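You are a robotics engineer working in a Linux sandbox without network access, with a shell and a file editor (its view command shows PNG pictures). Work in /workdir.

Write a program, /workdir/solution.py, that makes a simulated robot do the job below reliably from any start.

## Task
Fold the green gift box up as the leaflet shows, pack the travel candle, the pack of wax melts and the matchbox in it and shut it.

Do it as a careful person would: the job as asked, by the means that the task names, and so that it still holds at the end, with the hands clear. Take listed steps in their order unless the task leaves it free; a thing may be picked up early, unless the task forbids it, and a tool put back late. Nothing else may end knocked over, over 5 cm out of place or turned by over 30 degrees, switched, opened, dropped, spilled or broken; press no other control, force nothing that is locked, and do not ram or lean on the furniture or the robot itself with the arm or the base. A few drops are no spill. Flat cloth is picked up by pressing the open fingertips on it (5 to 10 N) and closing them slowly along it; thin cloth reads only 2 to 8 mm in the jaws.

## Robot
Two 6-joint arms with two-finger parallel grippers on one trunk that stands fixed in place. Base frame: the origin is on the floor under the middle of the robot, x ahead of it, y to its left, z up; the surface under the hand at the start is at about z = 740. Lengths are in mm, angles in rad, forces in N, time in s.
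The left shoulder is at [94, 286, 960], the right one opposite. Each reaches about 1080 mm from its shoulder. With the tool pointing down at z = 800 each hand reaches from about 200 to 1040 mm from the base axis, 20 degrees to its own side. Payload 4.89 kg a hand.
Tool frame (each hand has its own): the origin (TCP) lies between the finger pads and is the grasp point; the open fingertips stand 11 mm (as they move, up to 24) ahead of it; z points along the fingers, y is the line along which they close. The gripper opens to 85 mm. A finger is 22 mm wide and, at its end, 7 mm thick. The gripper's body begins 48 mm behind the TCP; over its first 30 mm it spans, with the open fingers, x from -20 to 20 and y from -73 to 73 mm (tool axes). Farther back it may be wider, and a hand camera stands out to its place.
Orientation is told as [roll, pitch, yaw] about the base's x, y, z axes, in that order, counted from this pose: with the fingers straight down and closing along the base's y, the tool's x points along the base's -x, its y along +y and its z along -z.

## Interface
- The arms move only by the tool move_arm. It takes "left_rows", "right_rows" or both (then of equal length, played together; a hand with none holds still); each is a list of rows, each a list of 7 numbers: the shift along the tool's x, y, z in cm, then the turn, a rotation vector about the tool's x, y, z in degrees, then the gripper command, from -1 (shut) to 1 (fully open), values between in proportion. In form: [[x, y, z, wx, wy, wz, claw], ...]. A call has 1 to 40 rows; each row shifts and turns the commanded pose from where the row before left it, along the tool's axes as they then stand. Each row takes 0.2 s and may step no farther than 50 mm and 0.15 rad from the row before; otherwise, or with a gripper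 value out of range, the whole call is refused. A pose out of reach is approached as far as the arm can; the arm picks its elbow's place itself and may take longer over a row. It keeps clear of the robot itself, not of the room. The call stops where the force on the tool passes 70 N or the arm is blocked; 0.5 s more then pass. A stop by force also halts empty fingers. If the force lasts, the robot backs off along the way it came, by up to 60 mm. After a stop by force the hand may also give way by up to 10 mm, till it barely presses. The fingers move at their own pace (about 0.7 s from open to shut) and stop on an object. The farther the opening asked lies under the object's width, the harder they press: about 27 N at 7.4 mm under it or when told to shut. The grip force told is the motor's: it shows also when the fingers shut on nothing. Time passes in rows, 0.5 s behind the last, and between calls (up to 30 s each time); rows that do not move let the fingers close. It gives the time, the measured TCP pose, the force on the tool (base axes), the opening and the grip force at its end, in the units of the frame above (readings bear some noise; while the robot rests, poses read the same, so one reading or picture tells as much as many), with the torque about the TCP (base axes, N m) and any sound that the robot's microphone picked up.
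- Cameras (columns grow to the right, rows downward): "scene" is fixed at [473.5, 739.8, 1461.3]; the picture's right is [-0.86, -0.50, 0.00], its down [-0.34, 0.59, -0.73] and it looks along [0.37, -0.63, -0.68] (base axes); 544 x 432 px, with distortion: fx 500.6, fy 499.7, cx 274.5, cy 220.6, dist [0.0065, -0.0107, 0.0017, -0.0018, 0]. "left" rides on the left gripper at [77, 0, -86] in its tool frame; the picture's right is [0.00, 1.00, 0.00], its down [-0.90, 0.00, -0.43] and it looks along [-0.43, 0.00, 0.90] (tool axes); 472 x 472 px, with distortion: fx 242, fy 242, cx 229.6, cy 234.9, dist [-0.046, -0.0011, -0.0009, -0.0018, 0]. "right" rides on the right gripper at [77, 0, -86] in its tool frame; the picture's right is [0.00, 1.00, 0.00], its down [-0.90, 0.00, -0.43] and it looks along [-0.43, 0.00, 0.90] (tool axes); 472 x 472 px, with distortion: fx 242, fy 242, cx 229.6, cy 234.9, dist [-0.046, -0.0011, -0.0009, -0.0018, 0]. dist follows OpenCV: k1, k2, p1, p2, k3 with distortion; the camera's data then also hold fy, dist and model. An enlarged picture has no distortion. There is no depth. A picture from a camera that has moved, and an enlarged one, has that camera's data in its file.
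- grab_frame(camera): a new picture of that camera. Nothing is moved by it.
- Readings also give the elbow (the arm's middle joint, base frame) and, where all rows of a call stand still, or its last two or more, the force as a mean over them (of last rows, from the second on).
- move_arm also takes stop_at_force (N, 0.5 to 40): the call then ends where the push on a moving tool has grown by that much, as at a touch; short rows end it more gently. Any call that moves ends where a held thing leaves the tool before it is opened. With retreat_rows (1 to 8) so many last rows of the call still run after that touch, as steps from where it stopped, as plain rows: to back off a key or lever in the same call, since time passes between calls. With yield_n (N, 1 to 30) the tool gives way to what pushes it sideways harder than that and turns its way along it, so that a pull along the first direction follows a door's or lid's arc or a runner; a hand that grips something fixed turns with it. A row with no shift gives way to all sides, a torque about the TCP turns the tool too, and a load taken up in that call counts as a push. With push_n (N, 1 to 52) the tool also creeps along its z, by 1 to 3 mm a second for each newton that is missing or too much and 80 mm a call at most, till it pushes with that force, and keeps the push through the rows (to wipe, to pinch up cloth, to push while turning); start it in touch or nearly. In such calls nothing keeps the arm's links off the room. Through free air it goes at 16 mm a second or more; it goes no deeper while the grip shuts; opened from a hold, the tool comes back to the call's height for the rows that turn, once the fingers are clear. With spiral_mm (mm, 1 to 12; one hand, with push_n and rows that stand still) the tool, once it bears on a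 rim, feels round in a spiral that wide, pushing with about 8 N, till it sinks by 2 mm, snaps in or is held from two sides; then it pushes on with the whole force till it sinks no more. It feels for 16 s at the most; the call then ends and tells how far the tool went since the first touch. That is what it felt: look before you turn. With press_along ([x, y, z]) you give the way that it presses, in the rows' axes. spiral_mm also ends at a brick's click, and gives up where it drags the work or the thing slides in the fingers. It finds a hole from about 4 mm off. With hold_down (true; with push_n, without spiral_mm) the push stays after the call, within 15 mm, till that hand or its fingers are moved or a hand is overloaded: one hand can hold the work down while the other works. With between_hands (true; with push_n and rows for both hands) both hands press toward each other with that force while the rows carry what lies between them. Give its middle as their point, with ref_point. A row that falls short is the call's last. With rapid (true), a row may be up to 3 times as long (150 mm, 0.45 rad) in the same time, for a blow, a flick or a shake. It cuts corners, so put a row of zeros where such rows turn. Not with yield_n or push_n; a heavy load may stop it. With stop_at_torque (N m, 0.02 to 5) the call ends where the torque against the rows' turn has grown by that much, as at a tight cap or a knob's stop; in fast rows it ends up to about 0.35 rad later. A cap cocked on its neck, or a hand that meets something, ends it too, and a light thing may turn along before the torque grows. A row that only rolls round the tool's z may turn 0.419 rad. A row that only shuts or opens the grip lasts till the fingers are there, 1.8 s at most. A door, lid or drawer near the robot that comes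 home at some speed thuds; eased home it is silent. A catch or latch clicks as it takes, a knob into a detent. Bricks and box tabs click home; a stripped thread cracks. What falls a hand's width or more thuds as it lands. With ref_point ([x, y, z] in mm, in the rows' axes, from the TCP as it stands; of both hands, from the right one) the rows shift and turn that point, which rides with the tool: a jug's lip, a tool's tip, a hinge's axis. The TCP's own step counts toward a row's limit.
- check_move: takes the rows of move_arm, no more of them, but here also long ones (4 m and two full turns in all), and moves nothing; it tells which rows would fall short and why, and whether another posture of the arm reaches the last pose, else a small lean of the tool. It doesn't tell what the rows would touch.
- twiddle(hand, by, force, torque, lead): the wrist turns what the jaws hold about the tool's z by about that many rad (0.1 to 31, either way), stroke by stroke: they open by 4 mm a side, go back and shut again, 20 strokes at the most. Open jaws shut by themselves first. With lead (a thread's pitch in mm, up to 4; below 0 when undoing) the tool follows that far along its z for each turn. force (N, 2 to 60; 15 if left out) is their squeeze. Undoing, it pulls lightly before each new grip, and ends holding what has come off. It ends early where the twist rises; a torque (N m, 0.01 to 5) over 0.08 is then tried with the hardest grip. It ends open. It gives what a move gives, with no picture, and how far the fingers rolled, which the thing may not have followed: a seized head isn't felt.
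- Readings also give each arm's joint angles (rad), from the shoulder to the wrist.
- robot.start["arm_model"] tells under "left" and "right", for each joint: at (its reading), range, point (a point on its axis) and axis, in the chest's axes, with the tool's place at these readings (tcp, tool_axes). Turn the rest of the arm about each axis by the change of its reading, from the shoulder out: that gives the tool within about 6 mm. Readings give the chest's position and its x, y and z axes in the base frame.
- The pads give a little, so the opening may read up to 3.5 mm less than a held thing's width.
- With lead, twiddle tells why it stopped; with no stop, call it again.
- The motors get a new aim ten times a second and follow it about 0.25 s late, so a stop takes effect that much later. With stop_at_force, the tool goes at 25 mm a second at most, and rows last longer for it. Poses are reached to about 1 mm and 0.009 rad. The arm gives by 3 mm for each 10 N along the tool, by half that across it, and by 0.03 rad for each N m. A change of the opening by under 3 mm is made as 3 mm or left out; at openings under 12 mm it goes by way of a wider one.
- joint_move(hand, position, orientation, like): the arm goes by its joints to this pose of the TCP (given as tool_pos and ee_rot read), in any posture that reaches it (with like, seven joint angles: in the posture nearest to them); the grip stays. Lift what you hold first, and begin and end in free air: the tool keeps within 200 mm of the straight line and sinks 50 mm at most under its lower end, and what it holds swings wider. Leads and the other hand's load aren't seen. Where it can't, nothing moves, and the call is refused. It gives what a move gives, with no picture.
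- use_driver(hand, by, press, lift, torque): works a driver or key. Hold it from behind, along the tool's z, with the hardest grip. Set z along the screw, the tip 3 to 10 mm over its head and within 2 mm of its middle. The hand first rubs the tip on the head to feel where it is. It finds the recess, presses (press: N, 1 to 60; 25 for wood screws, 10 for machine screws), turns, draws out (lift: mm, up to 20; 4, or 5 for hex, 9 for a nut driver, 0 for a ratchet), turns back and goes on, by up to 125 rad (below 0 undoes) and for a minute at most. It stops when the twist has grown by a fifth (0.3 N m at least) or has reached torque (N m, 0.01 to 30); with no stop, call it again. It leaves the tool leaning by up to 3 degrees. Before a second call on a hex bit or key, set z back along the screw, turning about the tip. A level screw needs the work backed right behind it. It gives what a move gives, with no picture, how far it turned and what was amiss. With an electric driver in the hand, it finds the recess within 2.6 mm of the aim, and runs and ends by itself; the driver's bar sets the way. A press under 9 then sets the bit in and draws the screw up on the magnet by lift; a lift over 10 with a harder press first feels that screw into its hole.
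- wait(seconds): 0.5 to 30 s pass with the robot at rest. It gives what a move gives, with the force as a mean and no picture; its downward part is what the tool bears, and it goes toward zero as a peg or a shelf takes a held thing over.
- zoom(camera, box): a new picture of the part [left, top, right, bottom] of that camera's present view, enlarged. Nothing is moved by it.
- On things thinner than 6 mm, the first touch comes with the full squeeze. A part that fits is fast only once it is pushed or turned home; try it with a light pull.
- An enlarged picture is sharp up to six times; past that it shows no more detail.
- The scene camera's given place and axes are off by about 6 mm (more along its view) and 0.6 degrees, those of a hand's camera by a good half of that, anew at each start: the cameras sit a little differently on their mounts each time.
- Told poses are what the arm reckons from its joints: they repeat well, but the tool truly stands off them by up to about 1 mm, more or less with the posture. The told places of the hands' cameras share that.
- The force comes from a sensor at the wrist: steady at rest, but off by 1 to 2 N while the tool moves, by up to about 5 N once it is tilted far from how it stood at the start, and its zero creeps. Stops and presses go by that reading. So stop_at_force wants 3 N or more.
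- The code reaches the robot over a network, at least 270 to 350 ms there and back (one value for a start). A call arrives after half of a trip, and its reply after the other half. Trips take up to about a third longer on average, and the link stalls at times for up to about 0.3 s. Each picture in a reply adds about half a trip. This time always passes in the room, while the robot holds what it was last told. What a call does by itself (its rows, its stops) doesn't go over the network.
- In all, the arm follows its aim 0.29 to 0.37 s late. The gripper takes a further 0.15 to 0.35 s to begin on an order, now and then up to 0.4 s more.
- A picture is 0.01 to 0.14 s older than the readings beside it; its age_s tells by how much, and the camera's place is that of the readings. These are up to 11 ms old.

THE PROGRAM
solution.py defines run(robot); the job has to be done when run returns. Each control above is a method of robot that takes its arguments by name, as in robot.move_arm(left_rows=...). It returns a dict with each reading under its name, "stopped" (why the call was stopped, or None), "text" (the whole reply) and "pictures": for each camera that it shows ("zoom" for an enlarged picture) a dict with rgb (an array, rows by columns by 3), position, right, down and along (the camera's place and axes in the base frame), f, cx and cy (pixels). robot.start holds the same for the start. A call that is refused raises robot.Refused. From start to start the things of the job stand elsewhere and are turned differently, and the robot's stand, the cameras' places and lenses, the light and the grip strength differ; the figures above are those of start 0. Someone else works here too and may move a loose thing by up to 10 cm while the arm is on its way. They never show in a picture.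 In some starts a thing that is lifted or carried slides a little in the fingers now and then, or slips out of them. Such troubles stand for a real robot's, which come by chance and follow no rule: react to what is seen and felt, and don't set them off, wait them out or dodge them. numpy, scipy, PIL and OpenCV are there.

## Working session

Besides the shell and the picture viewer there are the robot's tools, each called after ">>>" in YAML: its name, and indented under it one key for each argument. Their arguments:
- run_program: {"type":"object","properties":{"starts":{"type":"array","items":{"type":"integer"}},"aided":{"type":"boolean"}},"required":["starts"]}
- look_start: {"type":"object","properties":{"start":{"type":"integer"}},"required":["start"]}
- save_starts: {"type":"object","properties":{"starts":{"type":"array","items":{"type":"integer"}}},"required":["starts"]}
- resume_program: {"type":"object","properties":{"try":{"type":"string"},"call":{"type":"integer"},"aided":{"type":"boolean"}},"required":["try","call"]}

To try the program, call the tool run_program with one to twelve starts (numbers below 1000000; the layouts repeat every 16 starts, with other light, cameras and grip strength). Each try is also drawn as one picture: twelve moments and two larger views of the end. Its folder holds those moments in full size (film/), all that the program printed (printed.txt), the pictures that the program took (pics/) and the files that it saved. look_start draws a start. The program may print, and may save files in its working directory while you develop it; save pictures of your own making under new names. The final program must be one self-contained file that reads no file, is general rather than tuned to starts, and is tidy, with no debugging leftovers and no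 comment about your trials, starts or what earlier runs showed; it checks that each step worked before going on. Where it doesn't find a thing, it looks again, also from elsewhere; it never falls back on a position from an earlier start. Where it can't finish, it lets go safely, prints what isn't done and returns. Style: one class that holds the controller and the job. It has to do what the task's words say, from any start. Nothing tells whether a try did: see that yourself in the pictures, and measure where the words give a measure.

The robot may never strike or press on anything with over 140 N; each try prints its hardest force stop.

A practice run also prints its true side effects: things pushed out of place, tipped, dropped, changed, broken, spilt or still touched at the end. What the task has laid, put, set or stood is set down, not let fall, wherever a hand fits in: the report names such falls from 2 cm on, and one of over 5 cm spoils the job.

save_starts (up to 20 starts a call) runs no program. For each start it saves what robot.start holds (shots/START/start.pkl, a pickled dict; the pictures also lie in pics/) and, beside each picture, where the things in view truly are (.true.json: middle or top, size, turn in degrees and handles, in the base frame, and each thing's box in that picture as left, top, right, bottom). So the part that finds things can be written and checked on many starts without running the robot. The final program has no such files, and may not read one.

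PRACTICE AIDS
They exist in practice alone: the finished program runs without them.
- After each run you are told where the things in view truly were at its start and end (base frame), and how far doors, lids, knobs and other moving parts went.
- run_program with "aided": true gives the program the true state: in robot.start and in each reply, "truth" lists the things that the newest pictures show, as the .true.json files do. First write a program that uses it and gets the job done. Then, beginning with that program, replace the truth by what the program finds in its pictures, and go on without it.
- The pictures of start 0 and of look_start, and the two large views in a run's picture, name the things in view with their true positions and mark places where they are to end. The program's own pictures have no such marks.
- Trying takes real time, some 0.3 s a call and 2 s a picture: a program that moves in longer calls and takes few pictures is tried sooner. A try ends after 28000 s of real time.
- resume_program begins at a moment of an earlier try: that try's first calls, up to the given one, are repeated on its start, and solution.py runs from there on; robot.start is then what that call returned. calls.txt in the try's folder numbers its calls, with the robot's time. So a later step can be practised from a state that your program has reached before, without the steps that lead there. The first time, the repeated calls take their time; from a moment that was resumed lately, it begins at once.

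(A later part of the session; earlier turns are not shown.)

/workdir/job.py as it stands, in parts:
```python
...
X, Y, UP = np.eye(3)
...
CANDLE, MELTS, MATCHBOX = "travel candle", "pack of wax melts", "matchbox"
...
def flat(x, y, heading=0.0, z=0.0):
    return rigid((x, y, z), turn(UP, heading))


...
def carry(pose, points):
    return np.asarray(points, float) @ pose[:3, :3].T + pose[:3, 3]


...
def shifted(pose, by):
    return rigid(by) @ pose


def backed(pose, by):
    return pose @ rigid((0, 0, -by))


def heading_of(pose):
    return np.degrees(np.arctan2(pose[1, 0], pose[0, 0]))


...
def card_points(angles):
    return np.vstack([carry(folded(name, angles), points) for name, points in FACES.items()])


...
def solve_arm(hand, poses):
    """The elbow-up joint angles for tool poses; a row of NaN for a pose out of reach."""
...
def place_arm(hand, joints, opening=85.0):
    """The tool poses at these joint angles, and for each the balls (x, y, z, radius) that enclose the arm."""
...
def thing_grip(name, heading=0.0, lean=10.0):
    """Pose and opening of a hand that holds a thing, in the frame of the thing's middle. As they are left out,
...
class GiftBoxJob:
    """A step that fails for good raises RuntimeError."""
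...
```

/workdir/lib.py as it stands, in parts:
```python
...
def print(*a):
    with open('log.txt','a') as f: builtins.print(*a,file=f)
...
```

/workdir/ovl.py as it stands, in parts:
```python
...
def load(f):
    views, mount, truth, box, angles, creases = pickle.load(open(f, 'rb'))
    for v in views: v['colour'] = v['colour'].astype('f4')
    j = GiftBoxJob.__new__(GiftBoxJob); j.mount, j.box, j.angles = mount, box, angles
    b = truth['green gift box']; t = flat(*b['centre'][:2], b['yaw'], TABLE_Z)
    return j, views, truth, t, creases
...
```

```bash
cd /workdir && cat parts/g_fold.py; cat dev.py dev_solution.py
```

```text
    # ------------------------------------------------------------------ folding

    def steer(self, hand, grip, path):
        """A path of the box's frame in the base frame, for a hand that now holds the box as `grip` means it to."""
        return [self.box @ pose @ within(self.box @ grip, self.aim[hand]) for pose in path]

    def holds(self, hand, low=0.7, high=3.5):
        return low < self.now[hand + "_opening"] < high

    def grip_card(self, hand, grip, opening=30.0, back=55.0, low=0.7, high=3.5):
        """Takes hold of a panel; the shut jaws must read between `low` and `high`."""
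        self.travel(hand, backed(self.box @ grip, back), opening, then=[self.box @ grip])
        if self.go(hand, self.box @ grip, step=5, stop_at_force=8):
            self.set_jaw(hand, 0)
            if self.holds(hand, low, high):
                self.busy.add(hand)
                return True
        self.withdraw(hand, back, opening=opening)
        return False

    def hold(self, hand, grip, **options):
        """Takes hold of the standing box, looking for it anew after a miss."""
        for _ in range(3):
            if self.grip_card(hand, grip, **options):
                return
            self.locate_box((hand, (0.5 * SIDE[hand], -0.4, 1)), creases=("lid" if self.packed else "back",))
        raise RuntimeError(f"the {hand} hand does not get hold of the box")

    def pin(self, hand, pose, newtons):
        """Comes down on the card with shut fingertips and keeps it pressed."""
        self.travel(hand, shifted(self.box @ pose, 30 * UP), 0, then=[self.box @ pose])
        self.go(hand, self.box @ pose)
        self.press(hand, newtons, hold_down=True)
        self.busy.add(hand)

    def drag(self, goal, slack):
        """Slides the blank under two open fingertips, stroke by stroke, till it is within `slack` (x, y, heading) of
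        the goal. The fingertips slip a little, so each stroke is made longer by what the last one fell short."""
        middle, gains = flat(0, BALANCE_Y), vec(0.85, 0.85)
        for _ in range(14):
            start = self.box @ middle
            error = within(goal @ middle, start)
            if (abs(vec(*error[:2, 3], heading_of(error))) < slack).all():
                return
            share = min(1, 150 / (gap(start, goal @ middle) + 1), 65 / (abs(heading_of(error)) + 1))
            shift, angle = (goal @ middle - start)[:3, 3] * share / gains[0], -heading_of(error) * share / gains[1]
            for part in (1, 0.5, 0.25):
                stops = [shifted(start @ flat(0, 0, angle * s), shift * s) for s in np.linspace(0, part, 7)]
                hand, path = self.best_stroke(stops)
                if hand:
                    break
            else:
                raise RuntimeError("the blank is out of reach")
            self.travel(hand, backed(path[0], 40), 85, then=path)
            self.go(hand, path[0])
            self.press(hand, 8)
            self.press(hand, 8, *(shifted(pose, (self.aim[hand] - path[0])[2, 3] * UP) for pose in path[1:]), step=10, twist=0.07)
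            self.withdraw(hand, 45)
            self.box = shifted(start @ flat(0, 0, angle * part * gains[1]), shift * part * gains[0]) @ np.linalg.inv(middle)
            self.locate_box((hand, UP))
            asked = part * vec(np.linalg.norm(shift), abs(angle))
            done = vec(gap(start, self.box @ middle), abs(heading_of(within(start, self.box))))
            gains = np.where(asked > (40, 15), np.clip(done / (asked + 1e-6), 0.6, 1), gains)
        raise RuntimeError("the blank cannot be slid to its place")

    def best_stroke(self, stops):
        """The hand and the path that take the blank's middle through these poses. Fingertips that only twist on the
        spot would slip, so they press where the card travels far."""
        twist, strokes = np.linalg.norm(turn_between(stops[0], stops[-1])), []
        for (x, y), heading in itertools.product(((0, 0), (153, -BALANCE_Y), (-153, -BALANCE_Y), (0, 145)), range(0, 360, 20)):
            path = np.array(stops) @ flat(x, y, heading) @ tool((0, 0, 6), -UP, Y, 85)
            slip = max(0, 180 * twist - gap(path[0], path[-1])) / (180 * twist + 5)
            if min(carry(within(self.table, pose), [(0, 45, 0), (0, -45, 0)])[:, 1].min() for pose in path) > 15:
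                strokes += [(abs(solve_arm(hand, path[0])[0] - self.joints(hand)) @ LEVERS + 8000 * slip + 2 * np.hypot(x, y),
                             hand, path) for hand in HANDS if reachable(hand, path)]
        for _, hand, path in sorted(strokes, key=lambda stroke: stroke[0]):
            if self.ease(np.eye(4), [{hand: np.array([backed(path[0], 40), *path])}]) > 10:
                return hand, path
        return None, None

    def take_blank(self):
        """Slides the blank till its front wall overhangs the table's edge, and takes hold of that wall."""
        holder, helper = self.holder, OTHER[self.holder]
        for _ in range(4):
            self.clear_ground()
            *turning, edge = self.drag_stops()
            for stop in turning:
                self.drag(stop, (35, 35, 15))
            self.drag(edge, (20, 7, 3.5))
            if not self.calibrated:
                # The flat blank, seen from several sides, shows how the cameras truly sit on their mounts.
                self.locate_box(*((hand, way, camera) for hand in HANDS for way, camera in (
                    ((0.4 * SIDE[hand], 0, 1), X), ((0.8 * SIDE[hand], -0.6, 1), -Y), ((0, -0.2, 1), -X))),
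                    creases=("front",))
                self.calibrated = True
            self.pin(helper, table_pin(helper, "floor"), 12)
            self.locate_box((holder, (0.6 * SIDE[holder], -0.5, 1)), creases=("front",))
            error = within(edge, self.box)
            held = abs(error[1, 3]) < 12 and abs(error[0, 3]) < 35 and self.grip_card(holder, front_grip(holder, 30), 70, 45)
            self.withdraw(helper, 0, 30)
            if held:
                self.go(holder, *moved(self.box, [front_grip(holder, 40), shifted(front_grip(holder, 50), UP)]))
                self.angles["front"] = 50
                return
        raise RuntimeError("the front wall cannot be gripped")

    def slide_to(self, hand, stage, then=(), shapes=None):
        """The hand that holds the box takes it to the place of a stage. The other arm first clears the way for this,
        for the hand's poses `then`, and for the card, whose points are `shapes`."""
        place, shapes = self.places[stage], card_points(self.angles) if shapes is None else shapes
        stops = [blend(self.box, place, share) for share in np.linspace(0, 1, 6)]
        path = [stop @ within(self.box, self.aim[hand]) for stop in stops]
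        card = np.vstack([carry(stop, shapes[::4]) for stop in stops[::2] + [place]])
        self.make_way(OTHER[hand], np.vstack([swept(hand, path + moved(place, then)), as_balls(card, 15)]))
        self.go(hand, *path[1:], step=12, twist=0.06)
        self.box = place

    def raise_walls(self):
        """Folds the back and the front wall far beyond upright, so that they spring back to about upright."""
        holder, helper = self.holder, OTHER[self.holder]
        self.slide_to(holder, "tipping", tipping_path(holder))
        self.locate_box((helper, (0.6 * SIDE[helper], 0.2, 1)))
        self.pin(helper, table_pin(helper, "tuck"), 20)
        path = self.steer(holder, tipping_path(holder)[0], tipping_path(holder))
        lowering = [shifted(front_grip(holder, 90 - tipped, tipped), (1 + 3 * sin(tipped)) * UP) for tipped in range(80, -1, -10)]
        grip = within(self.box @ tipping_path(holder)[0], self.aim[holder])
        self.go(holder, *path, step=15)
        self.wait(20)
        self.go(holder, *path[:7:-1], self.box @ lowering[0] @ grip, step=15)
        self.withdraw(helper, 0, 30)
        lying, shapes = self.box, []
        for tipped in (0, 40, 80):
            self.box, self.angles = lying @ hinge((0, HALF_Y, 0), -X, tipped), {"front": 90 - tipped, "back": 66 + tipped / 6}
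            shapes.append(carry(within(lying, self.box), card_points(self.angles)))
        self.make_way(helper, as_balls(carry(lying, np.vstack(shapes)[::4]), 25))
        self.box = lying
        self.slide_to(holder, "ears", lowering, np.vstack(shapes))
        self.go(holder, *(self.box @ pose @ grip for pose in lowering), step=15)
        standing = self.aim[holder]
        self.go(holder, shifted(standing, -9 * UP), step=1, stop_at_force=4)
        self.go(holder, shifted(standing, max(-6, self.pose(holder)[2, 3] - standing[2, 3] + 0.3) * UP), None)
        if not self.holds(holder):
            raise RuntimeError("the blank has slipped from the hand")
        self.angles = {"front": 90, "back": 66, "lid": -0.5}
        self.locate_box((helper, (0.9 * SIDE[helper], -0.2, 1)), (helper, (0.5 * SIDE[helper], 0.4, 1)), creases=("back",))
        if self.angles["back"] < 45:
            raise RuntimeError("the back wall does not stay up")
        path = self.steer(holder, front_grip(holder), [front_grip(holder, angle) for angle in np.linspace(90, 142, 8)])
        self.go(holder, *path, step=15)
        self.wait(20)
        self.go(holder, *path[::-1], step=15)

    def sweep(self, hand, path, back, away, seconds):
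        """Folds a flap along the path with shut fingertips, lets the crease set, and backs off."""
        path = moved(self.box, path)
        self.travel(hand, path[0], 0, then=path)
        self.go(hand, *path[1:], step=12)
        self.wait(seconds)
        self.go(hand, *path[:-back:-1], step=15)
        self.go(hand, shifted(self.aim[hand], self.box[:3, :3] @ away))
        self.settle(hand)

    def fold_ears(self):
        for hand in (OTHER[self.holder], self.holder):
            if hand in self.busy:
                self.hold(OTHER[hand], front_grip(OTHER[hand]))
                self.withdraw(hand, opening=30)
            ears = [f"{hand} {wall} ear" for wall in ("back", "front")]
            for attempt in range(4):
                flat_ears = [ear for ear in ears if self.angles.get(ear, 0) < 55]
                if not flat_ears:
                    break
                if attempt == 3:
                    raise RuntimeError(f"the {flat_ears[0]} does not stay in")
                for ear in flat_ears:
                    self.sweep(hand, ear_path(hand, ear.split()[1]), 8, (SIDE[hand] * 40, 0, 55), 12)
                    self.angles[ear] = 90
                self.locate_box((hand, (0.7 * SIDE[hand], -0.2, 1)), creases=("back", hand + " wing", *ears))

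    def raise_side_wall(self, hand, grip, swing):
        """The other hand, which holds the box by `grip`, tilts it till this hand can get under the side wall."""
        holder, side, outer = OTHER[hand], SIDE[hand], hand + " outer"
        motions = tilting_motions(hand, swing)
        for _ in range(3):
            path = self.steer(holder, grip, [grip] + [motion @ grip for motion in motions[1:]])
            card = np.vstack([carry(self.box @ motion, card_points(self.angles)[::4]) for motion in motions])
            self.make_way(hand, np.vstack([swept(holder, path), as_balls(card, 15)]))
            self.go(holder, *path[1:], step=15)
            self.wait(8)
            self.go(holder, *path[::-1], step=15)
            self.angles[outer] = 25
            self.locate_box((hand, (0.9 * side, -0.7, 0.8)), creases=(outer, "back"))
            if self.angles[outer] > 15:
                break
        else:
            raise RuntimeError(f"the {outer} wall does not come off the table")
        path, (ready, opening) = moved(self.box, side_wall_path(hand)), moved(self.box, rolling_path(hand))[0]
        self.travel(hand, shifted(path[0], 25 * UP), 0, then=path)
        self.go(hand, *path, step=12)
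        self.wait(8)
        self.go(hand, path[-2], shifted(path[-3], 15 * side * self.box[:3, 0]), ready, step=15)
        self.set_jaw(hand, opening)
        self.angles[outer] = 50
        self.busy.add(hand)

    def roll_inner_wall(self, hand):
        """Rolls the inner wall over the ears, and pinches it against the outer wall, where its tabs catch."""
        path = moved(self.box, rolling_path(hand))
        self.go(hand, *path[1:7], None, None, step=8, twist=0.07)
        self.go(hand, *path[7:], None, None, step=8, twist=0.07)
        for attempt in range(4):
            for pose, opening in moved(self.box, pinching_path(hand))[2 * (attempt > 0):]:
                self.go(hand, (shifted(pose, -attempt * UP), opening), None, None, step=8)
            self.set_jaw(hand, 0)
            if self.now[hand + "_opening"] < 8.5:
                break
        if not self.holds(hand, 4.8, 8.5):
            raise RuntimeError(f"the {hand} inner wall has not rolled over")
        self.angles.update({f"{hand} {panel}": 90 for panel in ("outer", "rim", "inner", "front ear", "back ear")}, front=90, back=90)

    def fold_side_walls(self):
        first, second = self.holder, OTHER[self.holder]
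        self.clicks = 0
        self.slide_to(second, "first wall")
        self.raise_side_wall(first, front_grip(second), self.swing)
        # While the first inner wall rolls over, the back wall must stand upright for its ear to fit under it.
        self.withdraw(second, opening=30)
        self.angles["front"] = 85
        for _ in range(3):
            self.locate_box((second, (SIDE[second], 0, 0.9)), creases=("back", "front", first + " outer"))
            if self.grip_card(second, ear_grip(second, self.angles["back"]), 34, 50):
                break
        else:
            raise RuntimeError("the back wall cannot be held")
        path = [ear_grip(second, angle) for angle in np.linspace(self.angles["back"], 88, 6)]
        self.go(second, *moved(self.box, path), None, None, step=8)
        self.roll_inner_wall(first)
        self.withdraw(first, 45, opening=26)
        self.hold(first, wall_grip(first), low=3, high=9)
        self.withdraw(second, 50, opening=30)
        self.slide_to(first, "second wall")
        self.raise_side_wall(second, wall_grip(first), 0)
        self.roll_inner_wall(second)
        self.withdraw(second, opening=26)
        self.slide_to(first, "closing")
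        self.withdraw(first, opening=26)

    def lock_walls(self):
        """Presses each rim harder and harder, till the two tabs of each inner wall have clicked into the floor."""
        first, second = self.holder, OTHER[self.holder]
        for attempt in range(3):
            self.locate_box((first if attempt else second, (0, -0.6, 1)), creases=("lid", "left rim", "right rim"))
            if self.clicks >= 4 or attempt == 2:
                break
            heights = [self.press_rim(hand, range(9, 19 + 6 * attempt, 3)) for hand in (second, first) if self.clicks < 4]
        if self.clicks < 4 and max(np.abs(heights)) > 3:
            raise RuntimeError("a side wall does not lock")
        self.angles.update({"front": 89, "left rim": 90, "right rim": 90})

    def press_rim(self, hand, forces):
        """Returns how much higher than on a finished wall the fingertips ended."""
        rim, clicks = self.box @ rim_press(hand), self.clicks
        self.travel(hand, shifted(rim, 25 * UP), 0, then=[rim])
        self.go(hand, shifted(rim, 4 * UP))
        for newtons in forces:
            self.press(hand, newtons, *[None] * 6)
            if self.clicks >= min(4, clicks + 2):
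                break
        height = (self.pose(hand) - rim)[2, 3]
        self.withdraw(hand, 45)
        return height

    # ------------------------------------------------------------------ shutting

    def fold_wings(self):
        for hand in (OTHER[self.closer], self.closer):
            wing, side = hand + " wing", SIDE[hand]
            self.hold(OTHER[hand], backed(wall_grip(OTHER[hand]), 12), low=3, high=9)
            if hand in self.busy:
                self.withdraw(hand, opening=24)
            for seconds in (10, 20, 30):
                self.sweep(hand, wing_path(hand), 8, (side * 60, -50, 50), seconds)
                self.angles[wing] = 90
                self.locate_box((hand, (0.35 * side, -0.5, 1)), creases=(wing, "lid", "tuck"))
                if self.angles[wing] > 85:
                    break
            if self.angles[wing] < 78:
                raise RuntimeError(f"the lid's {wing} does not stay folded")

    def fold_tuck(self):
        hand = self.closer
        for seconds in (8, 20, 30):
            path = moved(self.box, tuck_path(hand, self.angles.get("lid", 0), self.angles.get("tuck", 0)))
            self.travel(hand, backed(path[0], 50), 50, then=path)
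            self.go(hand, path[0])
            self.set_jaw(hand, 4.5)
            self.go(hand, *path[1:], step=12, twist=0.08)
            self.wait(seconds)
            self.go(hand, *(self.box @ tuck_fork(hand, *angles) for angles in ((-15, 75), (-3, 60), (8, 52))), step=12, twist=0.08)
            self.withdraw(hand, 50, opening=25)
            self.angles.update(lid=0, tuck=50)
            self.locate_box((hand, (SIDE[hand], -0.2, 0.7)), creases=("lid", "tuck"))
            if self.angles["tuck"] > 44:
                break
        if self.angles["tuck"] < 36:
            raise RuntimeError("the tuck flap does not stay folded")

    def shut_lid(self):
        hand, holder = self.closer, OTHER[self.closer]
        self.withdraw(holder, opening=24)
        rim = self.box @ rim_hold(holder)
        self.travel(holder, shifted(rim, 35 * UP), 0, then=[rim])
        self.go(holder, shifted(rim, 5 * UP))
        self.go(holder, shifted(rim, -5 * UP), step=2, stop_at_force=4)
        self.press(holder, 18, hold_down=True)
        self.busy.add(holder)
        for attempt in range(3):
            path = lid_path(hand)
            if self.angles["lid"] > 66:
                # The tuck flap is in, and the lid only needs another push.
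                path = [shifted(path[-3], 30 * UP)] + path[-3:]
            else:
                if attempt:
                    self.fold_tuck()
                path = curling_path(hand, self.angles["lid"], self.angles["tuck"]) + path
            path = moved(self.box, path)
            self.travel(hand, path[0], KNEE, then=path)
            if self.go(hand, *path[1:], step=5, twist=0.06, stop_at_force=12):
                self.press(hand, 8 + 4 * attempt, *[None] * 8)
            self.withdraw(hand, 0, 60)
            self.wait(8)
            self.angles.update(lid=90, tuck=90)
            self.locate_box((hand, (SIDE[hand], -0.2, 0.6)), creases=("lid", "tuck"))
            if self.angles["lid"] > 86:
                return self.withdraw(holder, 30, 30)
        raise RuntimeError("the lid does not stay shut")
import builtins, pickle, sys, os, glob, time, traceback
from job import *
np.set_printoptions(precision=1, suppress=True, linewidth=200)
def log(*a):
    with open('log.txt', 'a') as f: builtins.print(*a, file=f)
SHORT={'front wall':'F','back wall':'B','lid':'LID','tuck flap':'TUCK'}
MINE={'front':'F','back':'B','lid':'LID','tuck':'TUCK'}
for s in ('left','right'):
    for n,m,k in (('front ear','front ear','fe'),('back ear','back ear','be'),('outer wall','outer','o'),('wall top','rim','t'),('inner wall','inner','i'),('lid wing','wing','w')):
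        SHORT[f'{s} {n}']=MINE[f'{s} {m}']=s[0].upper()+k
class Spy:
    """wraps the robot: logs calls, keeps the truth"""
    def __init__(s, robot):
        s._r = robot; s.Refused = robot.Refused; s.start = dict(robot.start); s.truth = {}; s.n = 0; s.shown = {}; s.take(robot.start)
    def take(s, r):
        s.fresh = set()
        for t in r.get('truth') or []:
            n = t['name'].replace('green gift box ', ''); n = SHORT.get(n, n); s.truth[n] = t; s.fresh.add(n)
    def state(s, everything=False):
        out = []
        for n in sorted(s.fresh):
            t = s.truth[n]
            if 'now' in t:
                if abs(t['now']-s.shown.get(n, 0)) > 2.5 or (everything and abs(t['now']) > 1): out.append(f"{n}={t['now']:.0f}"); s.shown[n] = t['now']
            elif 'centre' in t:
                v = np.array([*t['centre'], t['yaw'], t.get('tilt', 0)])
                if np.abs(v-s.shown.get(n, 1e9)).max() > 2.5: out.append(f"{n.split()[-1] if n in THINGS or 'box' in n else n}@"+','.join(f'{x:.0f}' for x in v)); s.shown[n] = v
        return ' '.join(out)
    def __getattr__(s, name):
        f = getattr(s._r, name)
        def call(**kw):
            r = f(**kw); s.n += 1; s.take(r)
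            fr = sys._getframe(1); names = []
            while fr and len(names) < 14: names.append(fr.f_code.co_name); fr = fr.f_back
            who = [n for n in names if n not in ('send', 'follow', 'go', 'call', '<lambda>', '<dictcomp>', '<listcomp>', '<genexpr>', '<module>', 'run', 'g')][:2]
            msg = f"[{s.n}] {'<'.join(who)}"; note = ''
            for h in HANDS:
                if h+'_rows' in kw:
                    F = np.array(r[h+'_ft_force']); msg += f' {h[0].upper()}'
                    if np.linalg.norm(F) > 7: note += f' F={F}'
                    if (r[h+'_grasp_force'] > 3 and r[h+'_opening'] > .2 and 'set_jaw' in who) or 'set_down' in who: note += f" o={r[h+'_opening']}/{r[h+'_grasp_force']:.0f}N"
            if r.get('stopped'): note += ' STOP '+r['stopped'][8:62]
            extra = [l for l in r['text'].split('\n') if l and not l.startswith(('left_', 'right_', 'clock', 'chest', 'left joints', 'right joints', 'stopped', 'stops so'))]
            if extra and name in ('move_arm', 'wait'): note += ' !'+' / '.join(extra)[:140]
            st = s.state()
            if st or note: log(msg+note, st)
            return r
        return call
class Dev(GiftBoxJob):
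    def __init__(s, robot, resume=None, until=None, cheat=False):
        spy = Spy(robot); s.first_step = 0; s.until = until
        if resume:
            t, k = resume.split(':')
            d, spy.n, spy.truth = pickle.load(open(glob.glob(f'/workdir/runs/{t}*/mark_{k}.pkl')[0], 'rb')); s.__dict__.update(d); s.robot = spy; s.first_step = int(k); s.until = until
        else: super().__init__(spy)
        s.spy = spy; s.cheat = cheat
    def steps(s):
        def wrapped(k, what, f):
            def g():
                d = {a: v for a, v in s.__dict__.items() if a not in ('robot', 'spy')}
                pickle.dump((d, s.spy.n, s.spy.truth), open(f'mark_{k}.pkl', 'wb')); log(f'=== {k} {what}: call {s.spy.n} t={s.now["clock"]:.0f}')
                try: f()
                except BaseException as e: log('FAIL', repr(e), [f'{x.name}:{x.lineno}' for x in traceback.extract_tb(e.__traceback__)][-6:]); raise
            return what, g
        return [wrapped(k, *x) for k, x in enumerate(super().steps())][s.first_step:s.until]
    def resync(s, box=True):
        s.now = s.spy.start; s.aim = {h: s.pose(h) for h in HANDS}; s.jaw = {h: min(85., s.now[h+'_opening']) for h in HANDS}
        if box: s.box = s.true_box()
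    def true_box(s):
        b = s.spy.truth.get('green gift box'); return None if b is None else flat(*b['centre'][:2], b['yaw'], TABLE_Z)
    def plan(s):
        super().plan(); W = lambda p: '(%.0f,%.0f,%.0f)' % (*within(s.table, p)[:2, 3], heading_of(within(s.table, p)))
        log(f'table {heading_of(s.table):.1f} d={s.table[:2,3]@s.table[:2,1]:.0f} ends {s.ends} clutter {s.clutter.n} blank {W(s.box)} '+' '.join(map(W,s.places.values())), s.holder, s.closer, s.swing)
    def keep(s, tag, views, *more):
        pickle.dump(([{k: v.astype('f2') if k == 'colour' else v for k, v in w.items()} for w in views if w], dict(s.mount), s.spy.truth, *more), open(f'v_{s.spy.n}_{tag}.pkl', 'wb'))
    def search_box(s, views, creases):
        s.keep('box', views, s.box, dict(s.angles), creases); return super().search_box(views, creases)
    def find_clutter(s, views):
        s.keep('survey', views, s.table, s.ends, s.box, s.things); return super().find_clutter(views)
    def fit_box(s, views, box, angles, creases, cameras):
        b, a, q = super().fit_box(views, box, angles, creases, cameras); T = s.spy.truth; t = s.true_box()
        err = '' if t is None else 'err %.1f,%.1f,%.1f' % (*within(t, b)[:2, 3], heading_of(within(t, b)))
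        log(f'   fit[{s.spy.n}] {len(views)}v q={q:.2f} {err}', *(f"{MINE[c]} {a[c]:.0f}/{T.get(MINE[c], {}).get('now', np.nan) if MINE[c] in s.spy.fresh else np.nan:.0f}" for c in creases))
        if s.cheat and t is not None and not cameras:
            return t, {**a, **{c: T[MINE[c]]['now'] for c in creases if MINE[c] in T}}, 1
        return b, a, q
    def spot_things(s, names, views, near=None):
        s.keep('thing', views, list(names), near, s.table, s.ends); ok = super().spot_things(names, views, near); T = s.spy.truth
        log(f'   spot[{s.spy.n}]', ok, *(f"{n.split()[-1]} {(s.things[n][:2,3]-T[n]['centre'][:2]).round(1)}"+('' if n == CANDLE else f" {wrap(2*(heading_of(s.things[n])-T[n]['yaw']))/2:.0f}") for n in names if n in s.things and n in T))
        return ok
    def send(s, h, goals, options):
        r = super().send(h, goals, options)
        e = s.pose(h)[:3, 3]-s.aim[h][:3, 3]; a = np.degrees(np.linalg.norm(turn_between(s.pose(h), s.aim[h])))
        if 'push_n' not in options and (np.linalg.norm(e) > 7 or a > 2): log(f'    {h} off by {e} {a:.1f}deg')
        return r
import sys; sys.path.insert(0,'/workdir')
from dev import *
def run(robot): Dev(robot, cheat=False).run()
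```

```bash
cd /workdir && ls runs | tail -30; sed -n '/=== 6/,$p' runs/045_start123/log.txt | cut -c1-220; ls runs/045_start123 | head -60
```

```text
036_start8
037_start13
037_start3
038_start1
039_start13
040_start13
040_start14
040_start5
040_start8
041_start5
042_start14
043_start100
043_start102
043_start103
043_start105
043_start106
043_start107
043_start108
043_start111
044_start111
045_start112
045_start113
045_start114
045_start115
045_start117
045_start120
045_start122
045_start123
045_start125
045_start127
=== 6 pack the things: call 204 t=597
   spot[207] True candle [-0.9  0.1]
[210] set_jaw<take L o=56.4/18N 
[211] take<pack L candle@835,544,788,104,0
[213] travel<pack L candle@664,189,844,105,1
[214] pack<pack_things L candle@700,190,816,105,0
[215] set_down<pack L o=56.4/18N candle@712,190,763,105,0
[216] set_down<pack L o=55.9/18N STOP in row 8 (left hand): the force on the tool changed by candle@713,191,755,105,0
[219] pack<pack_things L candle@715,164,755,98,0
   fit[224] 2v q=0.92 err -0.6,0.1,0.7 LID -1/-1
   spot[224] True candle [-1.1  1.2]
   spot[227] True melts [0.2 3.1] 0
[230] set_jaw<take L o=39.6/9N 
[231] take<pack L melts@724,-181,784,-71,0
[232] travel<pack L melts@666,233,840,1,0
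[233] pack<pack_things L melts@701,234,812,1,0
[234] set_down<pack L o=39.6/10N melts@705,233,759,1,0
[235] set_down<pack L o=39.6/10N STOP in row 8 (left hand): the force on the tool changed by melts@705,234,751,1,0
[238] pack<pack_things L melts@705,259,751,1,0
   fit[243] 2v q=0.91 err -1.1,0.2,0.7 LID -1/-1
   spot[243] True melts [-0.3  1.6] -1
   spot[245] True matchbox [-0.4 -0.6] 0
[248] set_jaw<take R o=55.9/17N 
[249] take<put_aside R matchbox@909,-60,783,-24,0
[250] travel<put_aside R matchbox@860,-82,784,-23,0
[251] set_down<put_aside R o=55.9/17N matchbox@861,-81,757,-23,0
[252] set_down<put_aside R o=55.9/18N STOP in row 8 (right hand): the force on the tool changed b matchbox@860,-82,749,-23,0
[256] travel<take L pillar candle@1170,-320,795,180,0
   spot[258] True matchbox [-0.9  1.3] 0
[260] take<pack L !the left forearm leant on something, up to 21 N 
[261] set_jaw<take L o=36.0/17N !the left forearm leant on something, up to 20 N 
[262] take<pack L !the left forearm leant on something, up to 18 N box@671,247,741,-76,0 matchbox@859,-80,778,-23,0 melts@677,282,751,19,0 candle@704,210,755,107,0
[263] travel<pack L matchbox@662,212,834,1,0
[264] pack<pack_things L matchbox@684,212,806,1,0
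[265] set_down<pack L o=36.0/17N STOP in row 11 (left hand): the force on the tool changed b matchbox@684,212,777,1,0
[266] pack<pack_things L matchbox@683,213,806,1,0
   fit[269] 2v q=0.95 err -1.0,-0.2,-0.3 LID -0/-1
[270] travel<pack L matchbox@642,212,835,13,1
[271] pack<pack_things L matchbox@663,217,805,14,0
[272] set_down<pack L o=36.0/17N STOP in row 12 (left hand): the force on the tool changed b matchbox@663,217,776,14,1
[273] pack<pack_things L matchbox@663,217,807,14,1
   fit[276] 2v q=1.01 err -1.2,0.0,0.2 LID -0/-1
[277] travel<pack L matchbox@643,211,835,14,1
[278] pack<pack_things L matchbox@663,217,806,14,1
[279] set_down<pack L o=36.0/17N STOP in row 11 (left hand): the force on the tool changed b matchbox@663,217,776,14,1
[280] pack<pack_things L matchbox@663,217,806,14,1
   fit[283] 2v q=1.04 err -1.3,0.1,0.2 LID -0/-1
FAIL RuntimeError("the matchbox does not pass the box's walls") ['g:62', 'pack_things:1326', 'pack:1355']
[284] stand_clear<_run_code L STOP in row 10 (left hand): the force on the tool changed b matchbox@663,217,776,14,2
[285] set_jaw<withdraw L matchbox@656,212,764,8,33
calls.txt
film
film.png
log.txt
mark_0.pkl
mark_1.pkl
mark_2.pkl
mark_3.pkl
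mark_4.pkl
mark_5.pkl
mark_6.pkl
pics
printed.txt
solution.py
v_101_box.pkl
v_10_thing.pkl
v_119_box.pkl
v_127_box.pkl
v_137_box.pkl
v_166_box.pkl
v_192_box.pkl
v_204_box.pkl
v_207_thing.pkl
v_224_box.pkl
v_224_thing.pkl
v_227_thing.pkl
v_243_box.pkl
v_243_thing.pkl
v_245_thing.pkl
v_258_thing.pkl
v_269_box.pkl
v_276_box.pkl
v_283_box.pkl
v_28_box.pkl
v_37_box.pkl
v_52_box.pkl
v_58_box.pkl
v_5_survey.pkl
v_5_thing.pkl
v_68_box.pkl
v_85_box.pkl
v_8_thing.pkl
```

```bash
cd /workdir && sed -n '252,264p' runs/045_start123/calls.txt | cut -c1-300; ls runs/045_start123/film; cat > /tmp/t1.py <<'E'
import sys,pickle; sys.path.insert(0,'/workdir')
from dev import *
d,n,T=pickle.load(open('/workdir/runs/045_start123/mark_6.pkl','rb'))
j=GiftBoxJob.__new__(GiftBoxJob); j.__dict__.update(d)
print(j.box[:3,3],heading_of(j.box),j.angles)
pose=flat(860,-82,-23,748.5)
for hd in (0,180):
    g,w=thing_grip(MATCHBOX,hd,10); at=pose@g
    jo=solve_arm('left',[at,shifted(at,35*UP),backed(at,115)]); print(jo)
    if np.isnan(jo).any(): continue
    b=place_arm('left',jo,56)[1]
    near=carry(j.box,card_points(j.angles))
    dist=cKDTree(near).query(b[...,:3])[0]-b[...,3]
    print(dist[0].round(0)); print(b[0,9:21])
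E
python3 /tmp/t1.py
```

```text
252 710.1 s move_arm
253 712.2 s move_arm
254 713.7 s move_arm
255 716.7 s move_arm
256 719.8 s move_arm
257 721.0 s move_arm
258 721.4 s zoom
259 723.4 s move_arm
260 725.6 s move_arm
261 727.8 s move_arm
262 729.5 s move_arm
263 736.0 s move_arm
264 737.6 s move_arm
00_0s.png
01_18s.png
02_41s.png
03_83s.png
04_116s.png
05_150s.png
06_201s.png
07_267s.png
08_360s.png
09_515s.png
10_637s.png
11_779s.png
[698.8 207.5 740. ] -89.247363966564 {'front': 89, 'back': 90, 'lid': np.float64(0.005580460957426148), 'left back ear': 90, 'left front ear': 90, 'left wing': np.float64(2.0186641715650073), 'right back ear': 90, 'right front ear': 90, 'right wing': np.float64(0.23552621535717044), 'right outer': 90, 'right rim': 90, 'right inner': 90, 'left outer': 90, 'left rim': 90, 'left inner': 90}
[[nan nan nan nan nan nan]
 [nan nan nan nan nan nan]
 [nan nan nan nan nan nan]]
[[0.4 1.3 0.5 2.  1.6 0. ]
 [0.4 1.2 0.5 1.9 1.6 0. ]
 [0.4 1.1 0.6 1.9 1.6 0. ]]
[597. 533. 473. 418. 369. 331. 337. 315. 285. 299. 248. 197. 147.  97.  49.  13.  13.  10.  37.  75. 105. 102. 118. 152. 173. 153. 137. 126. 121. 124. 171. 141. 113.  92. 181. 158. 138. 124. 207.
 199. 194. 175. 162. 152.]
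[[ 428.1  248.4 1085.3   48. ]
 [ 477.8  226.3 1071.9   48. ]
 [ 527.4  204.2 1058.4   48. ]
 [ 577.1  182.1 1045.    48. ]
 [ 626.8  159.9 1031.5   48. ]
 [ 676.4  137.8 1018.1   48. ]
 [ 726.1  115.7 1004.6   48. ]
 [ 775.7   93.6  991.2   48. ]
 [ 781.8  107.3  991.2   45. ]
 [ 762.6   64.1  991.2   45. ]
 [ 743.3   20.8  991.2   45. ]
 [ 724.1  -22.4  991.2   45. ]]
```

View /workdir/runs/045_start123/film.png

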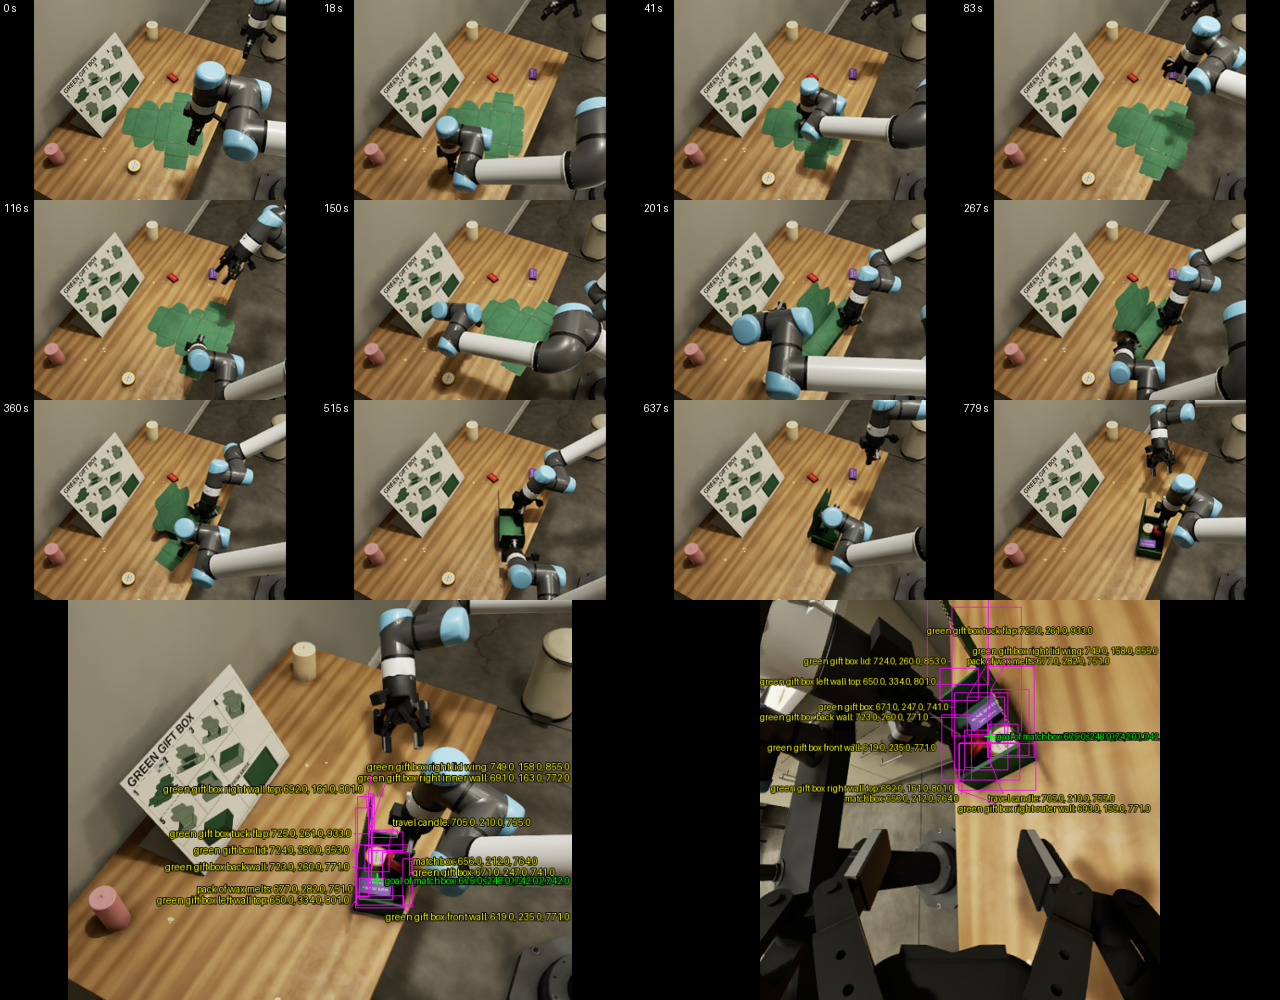

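```bash
cd /workdir && grep -H -E "leant|left the tool|thud|slid|slip|crack|off by" runs/04[35]_*/log.txt | sed 's/runs\///; s/\/log.txt//' | cut -c1-170 | head -60
```

```text
043_start100:[64] slide_to<raise_walls R box@590,176,742,-97,1
043_start100:[77] slide_to<raise_walls R B=90 F=0 box@727,200,794,-100,90
043_start100:[148] roll_inner_wall<fold_side_walls R STOP in row 3 (right hand): the held thing left the tool; t Ri=96 Rt=84
043_start100:[149] roll_inner_wall<fold_side_walls R STOP in row 1 (right hand): the held thing left the tool; t 
043_start100:[160] slide_to<fold_side_walls R box@690,206,741,-65,0
043_start100:[183] slide_to<fold_side_walls R box@693,207,741,-90,0
043_start100:[238] take<pack L !the left forearm leant on something, up to 26 N B=91 LID=9 TUCK=-39
043_start100:[239] set_jaw<take L o=39.7/11N !the left forearm leant on something, up to 7 N 
043_start100:[240] take<pack L !the left forearm leant on something, up to 5 N LID=1 TUCK=-18 melts@882,4,784,45,0
043_start102:[43] slide_to<raise_walls L F=52 box@621,228,742,-106,2
043_start102:    right off by [-0.5 -0.6 -7.4] 0.2deg
043_start102:[56] slide_to<raise_walls L B=97 F=-6 box@771,229,794,-90,97
043_start102:[100] slide_to<fold_side_walls R box@745,137,741,-65,0
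043_start102:[136] slide_to<fold_side_walls L box@741,138,741,-90,0
043_start102:[159] slide_to<fold_side_walls L box@744,137,741,-90,0
043_start103:[64] slide_to<raise_walls R box@587,36,742,-89,1
043_start103:[77] slide_to<raise_walls R B=92 F=-2 box@723,38,795,-91,92
043_start103:[175] roll_inner_wall<fold_side_walls L STOP in row 3 (left hand): the held thing left the tool; th Li=99 Lt=80
043_start105:[81] slide_to<raise_walls L F=52 box@625,136,742,-98,2
043_start105:[93] slide_to<raise_walls L B=95 F=-5 box@775,137,794,-89,95
043_start105:[284] take<pack L !the left forearm leant on something, up to 14 N LID=-5
043_start105:[339] shut_lid<_run_code L STOP in row 11 (left hand): the held thing left the tool; t LID=65 TUCK=105
043_start106:[76] slide_to<raise_walls R box@591,92,741,-90,0
043_start106:[88] slide_to<raise_walls R B=85 F=4 box@731,93,797,-90,87
043_start107:[63] slide_to<raise_walls R box@594,175,741,-96,1
043_start107:[75] slide_to<raise_walls R B=84 F=3 box@734,201,800,-100,86
043_start108:[55] slide_to<raise_walls R box@586,14,741,-89,1
043_start108:[67] slide_to<raise_walls R B=86 F=3 box@727,13,795,-91,86
043_start108:[110] slide_to<fold_side_walls L box@689,74,742,-90,0
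043_start111:[25] take<put_aside R STOP in row 3 (right hand): the held thing left the tool; t 
043_start111:[89] slide_to<raise_walls L box@594,195,741,-98,0
043_start111:[101] slide_to<raise_walls L B=86 F=4 box@736,196,795,-90,86
045_start112:[62] slide_to<raise_walls R box@594,171,741,-97,1
045_start112:[75] slide_to<raise_walls R B=86 F=3 box@732,199,795,-100,87
045_start112:[142] roll_inner_wall<fold_side_walls R STOP in row 4 (right hand): the held thing left the tool; t Rbe=92 Rfe=90 Ri=55
045_start112:[158] slide_to<fold_side_walls R box@692,202,741,-65,0
045_start112:[183] slide_to<fold_side_walls R box@695,202,741,-90,0
045_start112:[259] take<pack L !the left forearm leant on something, up to 23 N LID=-7 TUCK=-36 box@652,208,741,-92,0 melts@668,257,751,178,0 candle@658,163,755,-33,0
045_start113:[73] slide_to<raise_walls R box@586,224,741,-104,1
045_start113:[85] slide_to<raise_walls R B=91 F=-1 box@722,220,795,-100,91
045_start113:[152] roll_inner_wall<fold_side_walls R STOP in row 4 (right hand): the held thing left the tool; t Ri=51
045_start113:[168] slide_to<fold_side_walls R box@688,224,741,-65,0
045_start113:[183] roll_inner_wall<fold_side_walls L STOP in row 4 (left hand): the held thing left the tool; th Lfe=90 Li=56
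045_start113:[188] roll_inner_wall<fold_side_walls L STOP in row 3 (left hand): the held thing left the tool; th Li=96 Lt=83
045_start113:[195] slide_to<fold_side_walls R box@692,223,741,-90,0
045_start113:[279] take<pack L !the left forearm leant on something, up to 10 N 
045_start113:[280] set_jaw<take L o=36.1/20N !the left forearm leant on something, up to 11 N 
045_start113:[281] take<pack L !the left forearm leant on something, up to 8 N matchbox@855,-105,780,-57,0
045_start114:[64] slide_to<raise_walls L box@622,234,742,-106,2
045_start114:    right off by [ 0.7  0.1 -8. ] 0.4deg
045_start114:[77] slide_to<raise_walls L B=95 F=-4 box@774,234,794,-90,95
045_start114:[145] roll_inner_wall<fold_side_walls L STOP in row 3 (left hand): the held thing left the tool; th Lbe=90 Li=80 Lt=85
045_start114:[147] roll_inner_wall<fold_side_walls L STOP in row 3 (left hand): the held thing left the tool; th 
045_start114:[149] roll_inner_wall<fold_side_walls L STOP in row 3 (left hand): the held thing left the tool; th Li=100 Lt=75
045_start114:[151] roll_inner_wall<fold_side_walls L STOP in row 3 (left hand): the held thing left the tool; th Li=97 Lt=82
045_start114:[152] roll_inner_wall<fold_side_walls L STOP in row 1 (left hand): the held thing left the tool; th 
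045_start114:[163] slide_to<fold_side_walls L box@751,233,741,-90,0
045_start114:[179] roll_inner_wall<fold_side_walls R STOP in row 4 (right hand): the held thing left the tool; t Rfe=91 Ri=55
045_start114:[183] roll_inner_wall<fold_side_walls R STOP in row 3 (right hand): the held thing left the tool; t Ri=105 Rt=73
045_start114:[186] roll_inner_wall<fold_side_walls R STOP in row 3 (right hand): the held thing left the tool; t Ri=99 Rt=81
```

```bash
cd /workdir && for d in runs/04[035]_*; do echo "$(basename $d): $(grep -E '^\[' $d/log.txt | awk 'NR>6' | grep -E '(candle|melts|matchbox)@' | grep -v -E 'pack|put_aside|let_go' | cut -c1-110 | head -4 | tr '\n' '|')"; done; cat runs/045_start120/printed.txt
```

```text
040_start13: [247] travel<take R pillar candle@530,-1124,795,135,0|
040_start14: [237] travel<take R pillar candle@1315,-325,800,135,0|[266] travel<take R pillar candle@672,-983,795,135,0|[313] sweep<fold_wings R Rw=153 matchbox@553,-408,767,-6,23|[343] travel<look R matchbox@553,-410,767,-3,23|
040_start5: [286] set_jaw<withdraw L candle@710,162,755,91,0|[314] shut_lid<_run_code L !heard: click, click F=87 LID=73 Rw=89 TUCK=71 box@720,207,741,-95,0 matchbox@707,2|[322] set_jaw<withdraw R F=[-0.1 -2.2 14.4] box@723,207,741,-95,0 matchbox@710,212,750,173,0 melts@737,258,751|
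040_start8: [218] set_jaw<take L o=55.9 candle@1013,380,753,-25,0|
043_start100: [223] travel<take R pillar candle@1170,-220,795,180,0|
043_start102: [230] travel<take R pillar candle@1220,-270,795,180,0|[282] set_jaw<grip_card L o=6.8/41N matchbox@731,141,751,-180,0|
043_start103: [219] travel<take R leaflet@1153,44,873,-93,0 pillar candle@1170,-320,795,180,0|
043_start105: [60] make_way<travel L pillar candle@1220,-270,795,180,0|
043_start106: 
043_start107: 
043_start108: [25] travel<look L pillar candle@1170,-320,795,180,0|[189] travel<take L pillar candle@1160,600,800,180,0|[211] travel<take R pillar candle@1170,-320,795,180,0|[260] set_jaw<withdraw L melts@693,121,751,1,0|
043_start111: [24] set_jaw<take R o=39.6/6N melts@872,-52,749,-111,0|[32] set_jaw<take R o=39.6/5N melts@868,-51,749,-111,0|
045_start112: [224] travel<take L pillar candle@1170,-270,795,180,0|
045_start113: [221] make_way<travel R leaflet@1148,213,873,-89,0 pillar candle@1160,650,800,180,0|[235] travel<take L pillar candle@1170,-270,795,180,0|
045_start114: [279] set_jaw<take L o=36.0/19N matchbox@812,-173,749,155,0|[292] set_jaw<grip_card L o=6.8/34N melts@758,260,751,-12,0|
045_start115: [219] travel<take L pillar candle@1210,650,800,180,0|[238] travel<take R pillar candle@1220,-270,795,180,0|
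045_start117: 
045_start120: [287] set_jaw<grip_card R o=6.8/39N box@687,125,741,-105,0 matchbox@673,131,751,-14,0 candle@689,77,755,-43,0|[303] fold_tuck<_run_code L B=91 LID=5 TUCK=49 melts@701,176,754,-15,1|[304] set_jaw<withdraw L LID=0 TUCK=46 melts@702,175,751,-16,0|
045_start122: [42] make_way<travel L pillar candle@1170,-320,795,180,0|[206] travel<take L pillar candle@1160,600,800,180,0|
045_start123: [256] travel<take L pillar candle@1170,-320,795,180,0|[284] stand_clear<_run_code L STOP in row 10 (left hand): the force on the tool changed b matchbox@663,217,776|[285] set_jaw<withdraw L matchbox@656,212,764,8,33|
045_start125: [26] set_jaw<take R o=36.1/18N matchbox@462,-536,749,36,0|[258] travel<take R leaflet@804,-837,873,-133,0 pillar candle@530,-1124,795,135,0|
045_start127: [250] travel<take L pillar candle@1170,-320,795,180,0|[266] set_jaw<grip_card L o=6.7/26N box@692,178,741,-90,0 matchbox@697,198,760,7,38|[278] set_jaw<withdraw L candle@707,133,755,139,0|[281] sweep<fold_wings L Lw=155 matchbox@698,195,759,6,36|
The box is folded, packed and shut.
```

```bash
cd /workdir && grep -H -E "leant" runs/04[0-5]_*/log.txt | sed 's/runs\///; s/\/log.txt//' | cut -c1-150 | grep -v set_jaw; echo; sed -n '/=== 6/,$p' runs/045_start127/log.txt | cut -c1-200
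```

```text
040_start5:[90] raise_walls<_run_code R F=[-9.9  4.9  3.2] !the right wrist leant on something, up to 20 N B=56 F=138 box@697,273,744,-111,3
040_start5:[91] wait<raise_walls !the right wrist leant on something, up to 23 N 
040_start5:[92] raise_walls<_run_code R !the right wrist leant on something, up to 20 N B=59 F=90 box@696,271,741,-110,0
043_start100:[238] take<pack L !the left forearm leant on something, up to 26 N B=91 LID=9 TUCK=-39
043_start100:[240] take<pack L !the left forearm leant on something, up to 5 N LID=1 TUCK=-18 melts@882,4,784,45,0
043_start105:[284] take<pack L !the left forearm leant on something, up to 14 N LID=-5
045_start112:[259] take<pack L !the left forearm leant on something, up to 23 N LID=-7 TUCK=-36 box@652,208,741,-92,0 melts@668,257,751,178,0 candle@6
045_start113:[279] take<pack L !the left forearm leant on something, up to 10 N 
045_start113:[281] take<pack L !the left forearm leant on something, up to 8 N matchbox@855,-105,780,-57,0
045_start117:[76] raise_walls<_run_code R F=[-16.3  12.1   6.3] !the right wrist leant on something, up to 37 N / hardest press of base, trunk or arm 
045_start117:[77] wait<raise_walls !the right wrist leant on something, up to 37 N / hardest press of base, trunk or arm so far: 37 N B=45 F=142 Lfe=-
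045_start123:[260] take<pack L !the left forearm leant on something, up to 21 N 
045_start123:[262] take<pack L !the left forearm leant on something, up to 18 N box@671,247,741,-76,0 matchbox@859,-80,778,-23,0 melts@677,282,751,19,
045_start125:[117] raise_walls<_run_code R !the right wrist leant on something, up to 7 N B=49 F=141
045_start127:[234] take<pack L !the left forearm leant on something, up to 19 N B=91 LID=8 TUCK=-36
045_start127:[236] take<pack L !the left forearm leant on something, up to 5 N LID=1 TUCK=-17 melts@879,-31,783,-76,0

=== 6 pack the things: call 198 t=597
   spot[200] True candle [ 0.5 -0.5]
[203] set_jaw<take L o=56.3/18N 
[204] take<pack L candle@685,551,788,175,0
[206] travel<pack L candle@658,163,843,145,0
[207] pack<pack_things L candle@693,162,816,145,0
[208] set_down<pack L o=56.3/18N candle@706,162,763,145,0
[209] set_down<pack L o=56.3/18N STOP in row 8 (left hand): the force on the tool changed by candle@706,162,755,145,0
[212] pack<pack_things L candle@707,136,755,139,0
   fit[217] 2v q=0.78 err 0.1,5.8,0.1 LID 1/-1
   spot[217] True candle [-2.5  1. ]
   spot[219] True melts [ 0.1 -1.3] -1
[222] set_jaw<take R o=39.7/7N 
[223] take<put_aside R melts@877,-55,784,-111,0
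[224] travel<put_aside R melts@880,-30,784,-76,0
[225] set_down<put_aside R o=39.7/8N melts@880,-30,758,-76,0
[226] set_down<put_aside R o=39.7/7N STOP in row 8 (right hand): the force on the tool changed b melts@880,-30,749,-76,0
   spot[232] True melts [-1.1 -1.9] 0
[234] take<pack L !the left forearm leant on something, up to 19 N B=91 LID=8 TUCK=-36
[235] set_jaw<take L o=39.7/7N !the left forearm leant on something, up to 6 N 
[236] take<pack L !the left forearm leant on something, up to 5 N LID=1 TUCK=-17 melts@879,-31,783,-76,0
[237] travel<pack L melts@661,205,840,-1,0
[238] pack<pack_things L melts@696,206,812,0,1
[239] set_down<pack L o=39.7/7N melts@701,206,759,0,1
[240] set_down<pack L o=39.7/7N STOP in row 8 (left hand): the force on the tool changed by melts@701,206,751,0,0
[243] pack<pack_things L melts@698,232,751,7,0
   fit[248] 2v q=0.68 err 0.8,2.4,-1.8 LID -1/1
   spot[248] True melts [ 0.8 -0.1] -0
[250] travel<take L pillar candle@1170,-320,795,180,0
   spot[251] True matchbox [-0.3 -1. ] -0
[254] set_jaw<take L o=35.8/18N 
[255] take<pack L matchbox@778,-209,783,-56,0
[256] travel<pack L matchbox@660,208,839,-2,0
[257] pack<pack_things L matchbox@694,206,812,-2,0
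[258] set_down<pack L o=35.8/18N STOP in row 15 (left hand): the force on the tool changed b matchbox@697,206,768,-2,0
[259] set_jaw<pack L matchbox@697,199,760,6,41
   fit[263] 2v q=0.73 err 0.5,-0.4,0.1 LID -3/1
   spot[263] True matchbox [ 4.5 -4.5] 1
=== 7 fold the lid's wings: call 263 t=749
[266] set_jaw<grip_card L o=6.7/26N box@692,178,741,-90,0 matchbox@697,198,760,7,38
[268] sweep<fold_wings R LID=-2 Rw=152
[270] sweep<fold_wings R Rw=89
   fit[274] 2v q=0.93 err 0.1,0.8,-0.2 Rw 91/nan LID -2/-2 TUCK -16/nan
[277] set_jaw<grip_card R o=6.7/26N 
[278] set_jaw<withdraw L candle@707,133,755,139,0
[281] sweep<fold_wings L Lw=155 matchbox@698,195,759,6,36
[283] sweep<fold_wings L Lw=92
   fit[287] 2v q=0.94 err 0.0,-0.5,-0.6 Lw 100/nan LID -3/-2 TUCK -14/nan
=== 8 fold the tuck flap: call 287 t=838
[290] set_jaw<fold_tuck L LID=-5
[291] fold_tuck<_run_code L B=86 LID=-27 TUCK=95
[293] fold_tuck<_run_code L F=[ 1.3  0.5 10.2] B=91 LID=-1 TUCK=59
[294] set_jaw<withdraw L LID=-7
[295] withdraw<fold_tuck L TUCK=56
   fit[298] 2v q=0.89 err 1.5,-0.1,-0.2 LID -7/-8 TUCK 55/56
=== 9 shut the lid: call 298 t=873
[303] shut_lid<_run_code R STOP in row 5 (right hand): the force on the tool changed b 
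[304] press<shut_lid R F=[-1.  -3.  17.2] 
[306] shut_lid<_run_code L LID=50 TUCK=118
[307] shut_lid<_run_code L LID=85 TUCK=94 matchbox@698,194,759,6,33
[308] press<shut_lid L LID=91 TUCK=88
   fit[313] 2v q=0.93 err 2.0,-0.0,0.1 LID 90/91 TUCK 90/88
```

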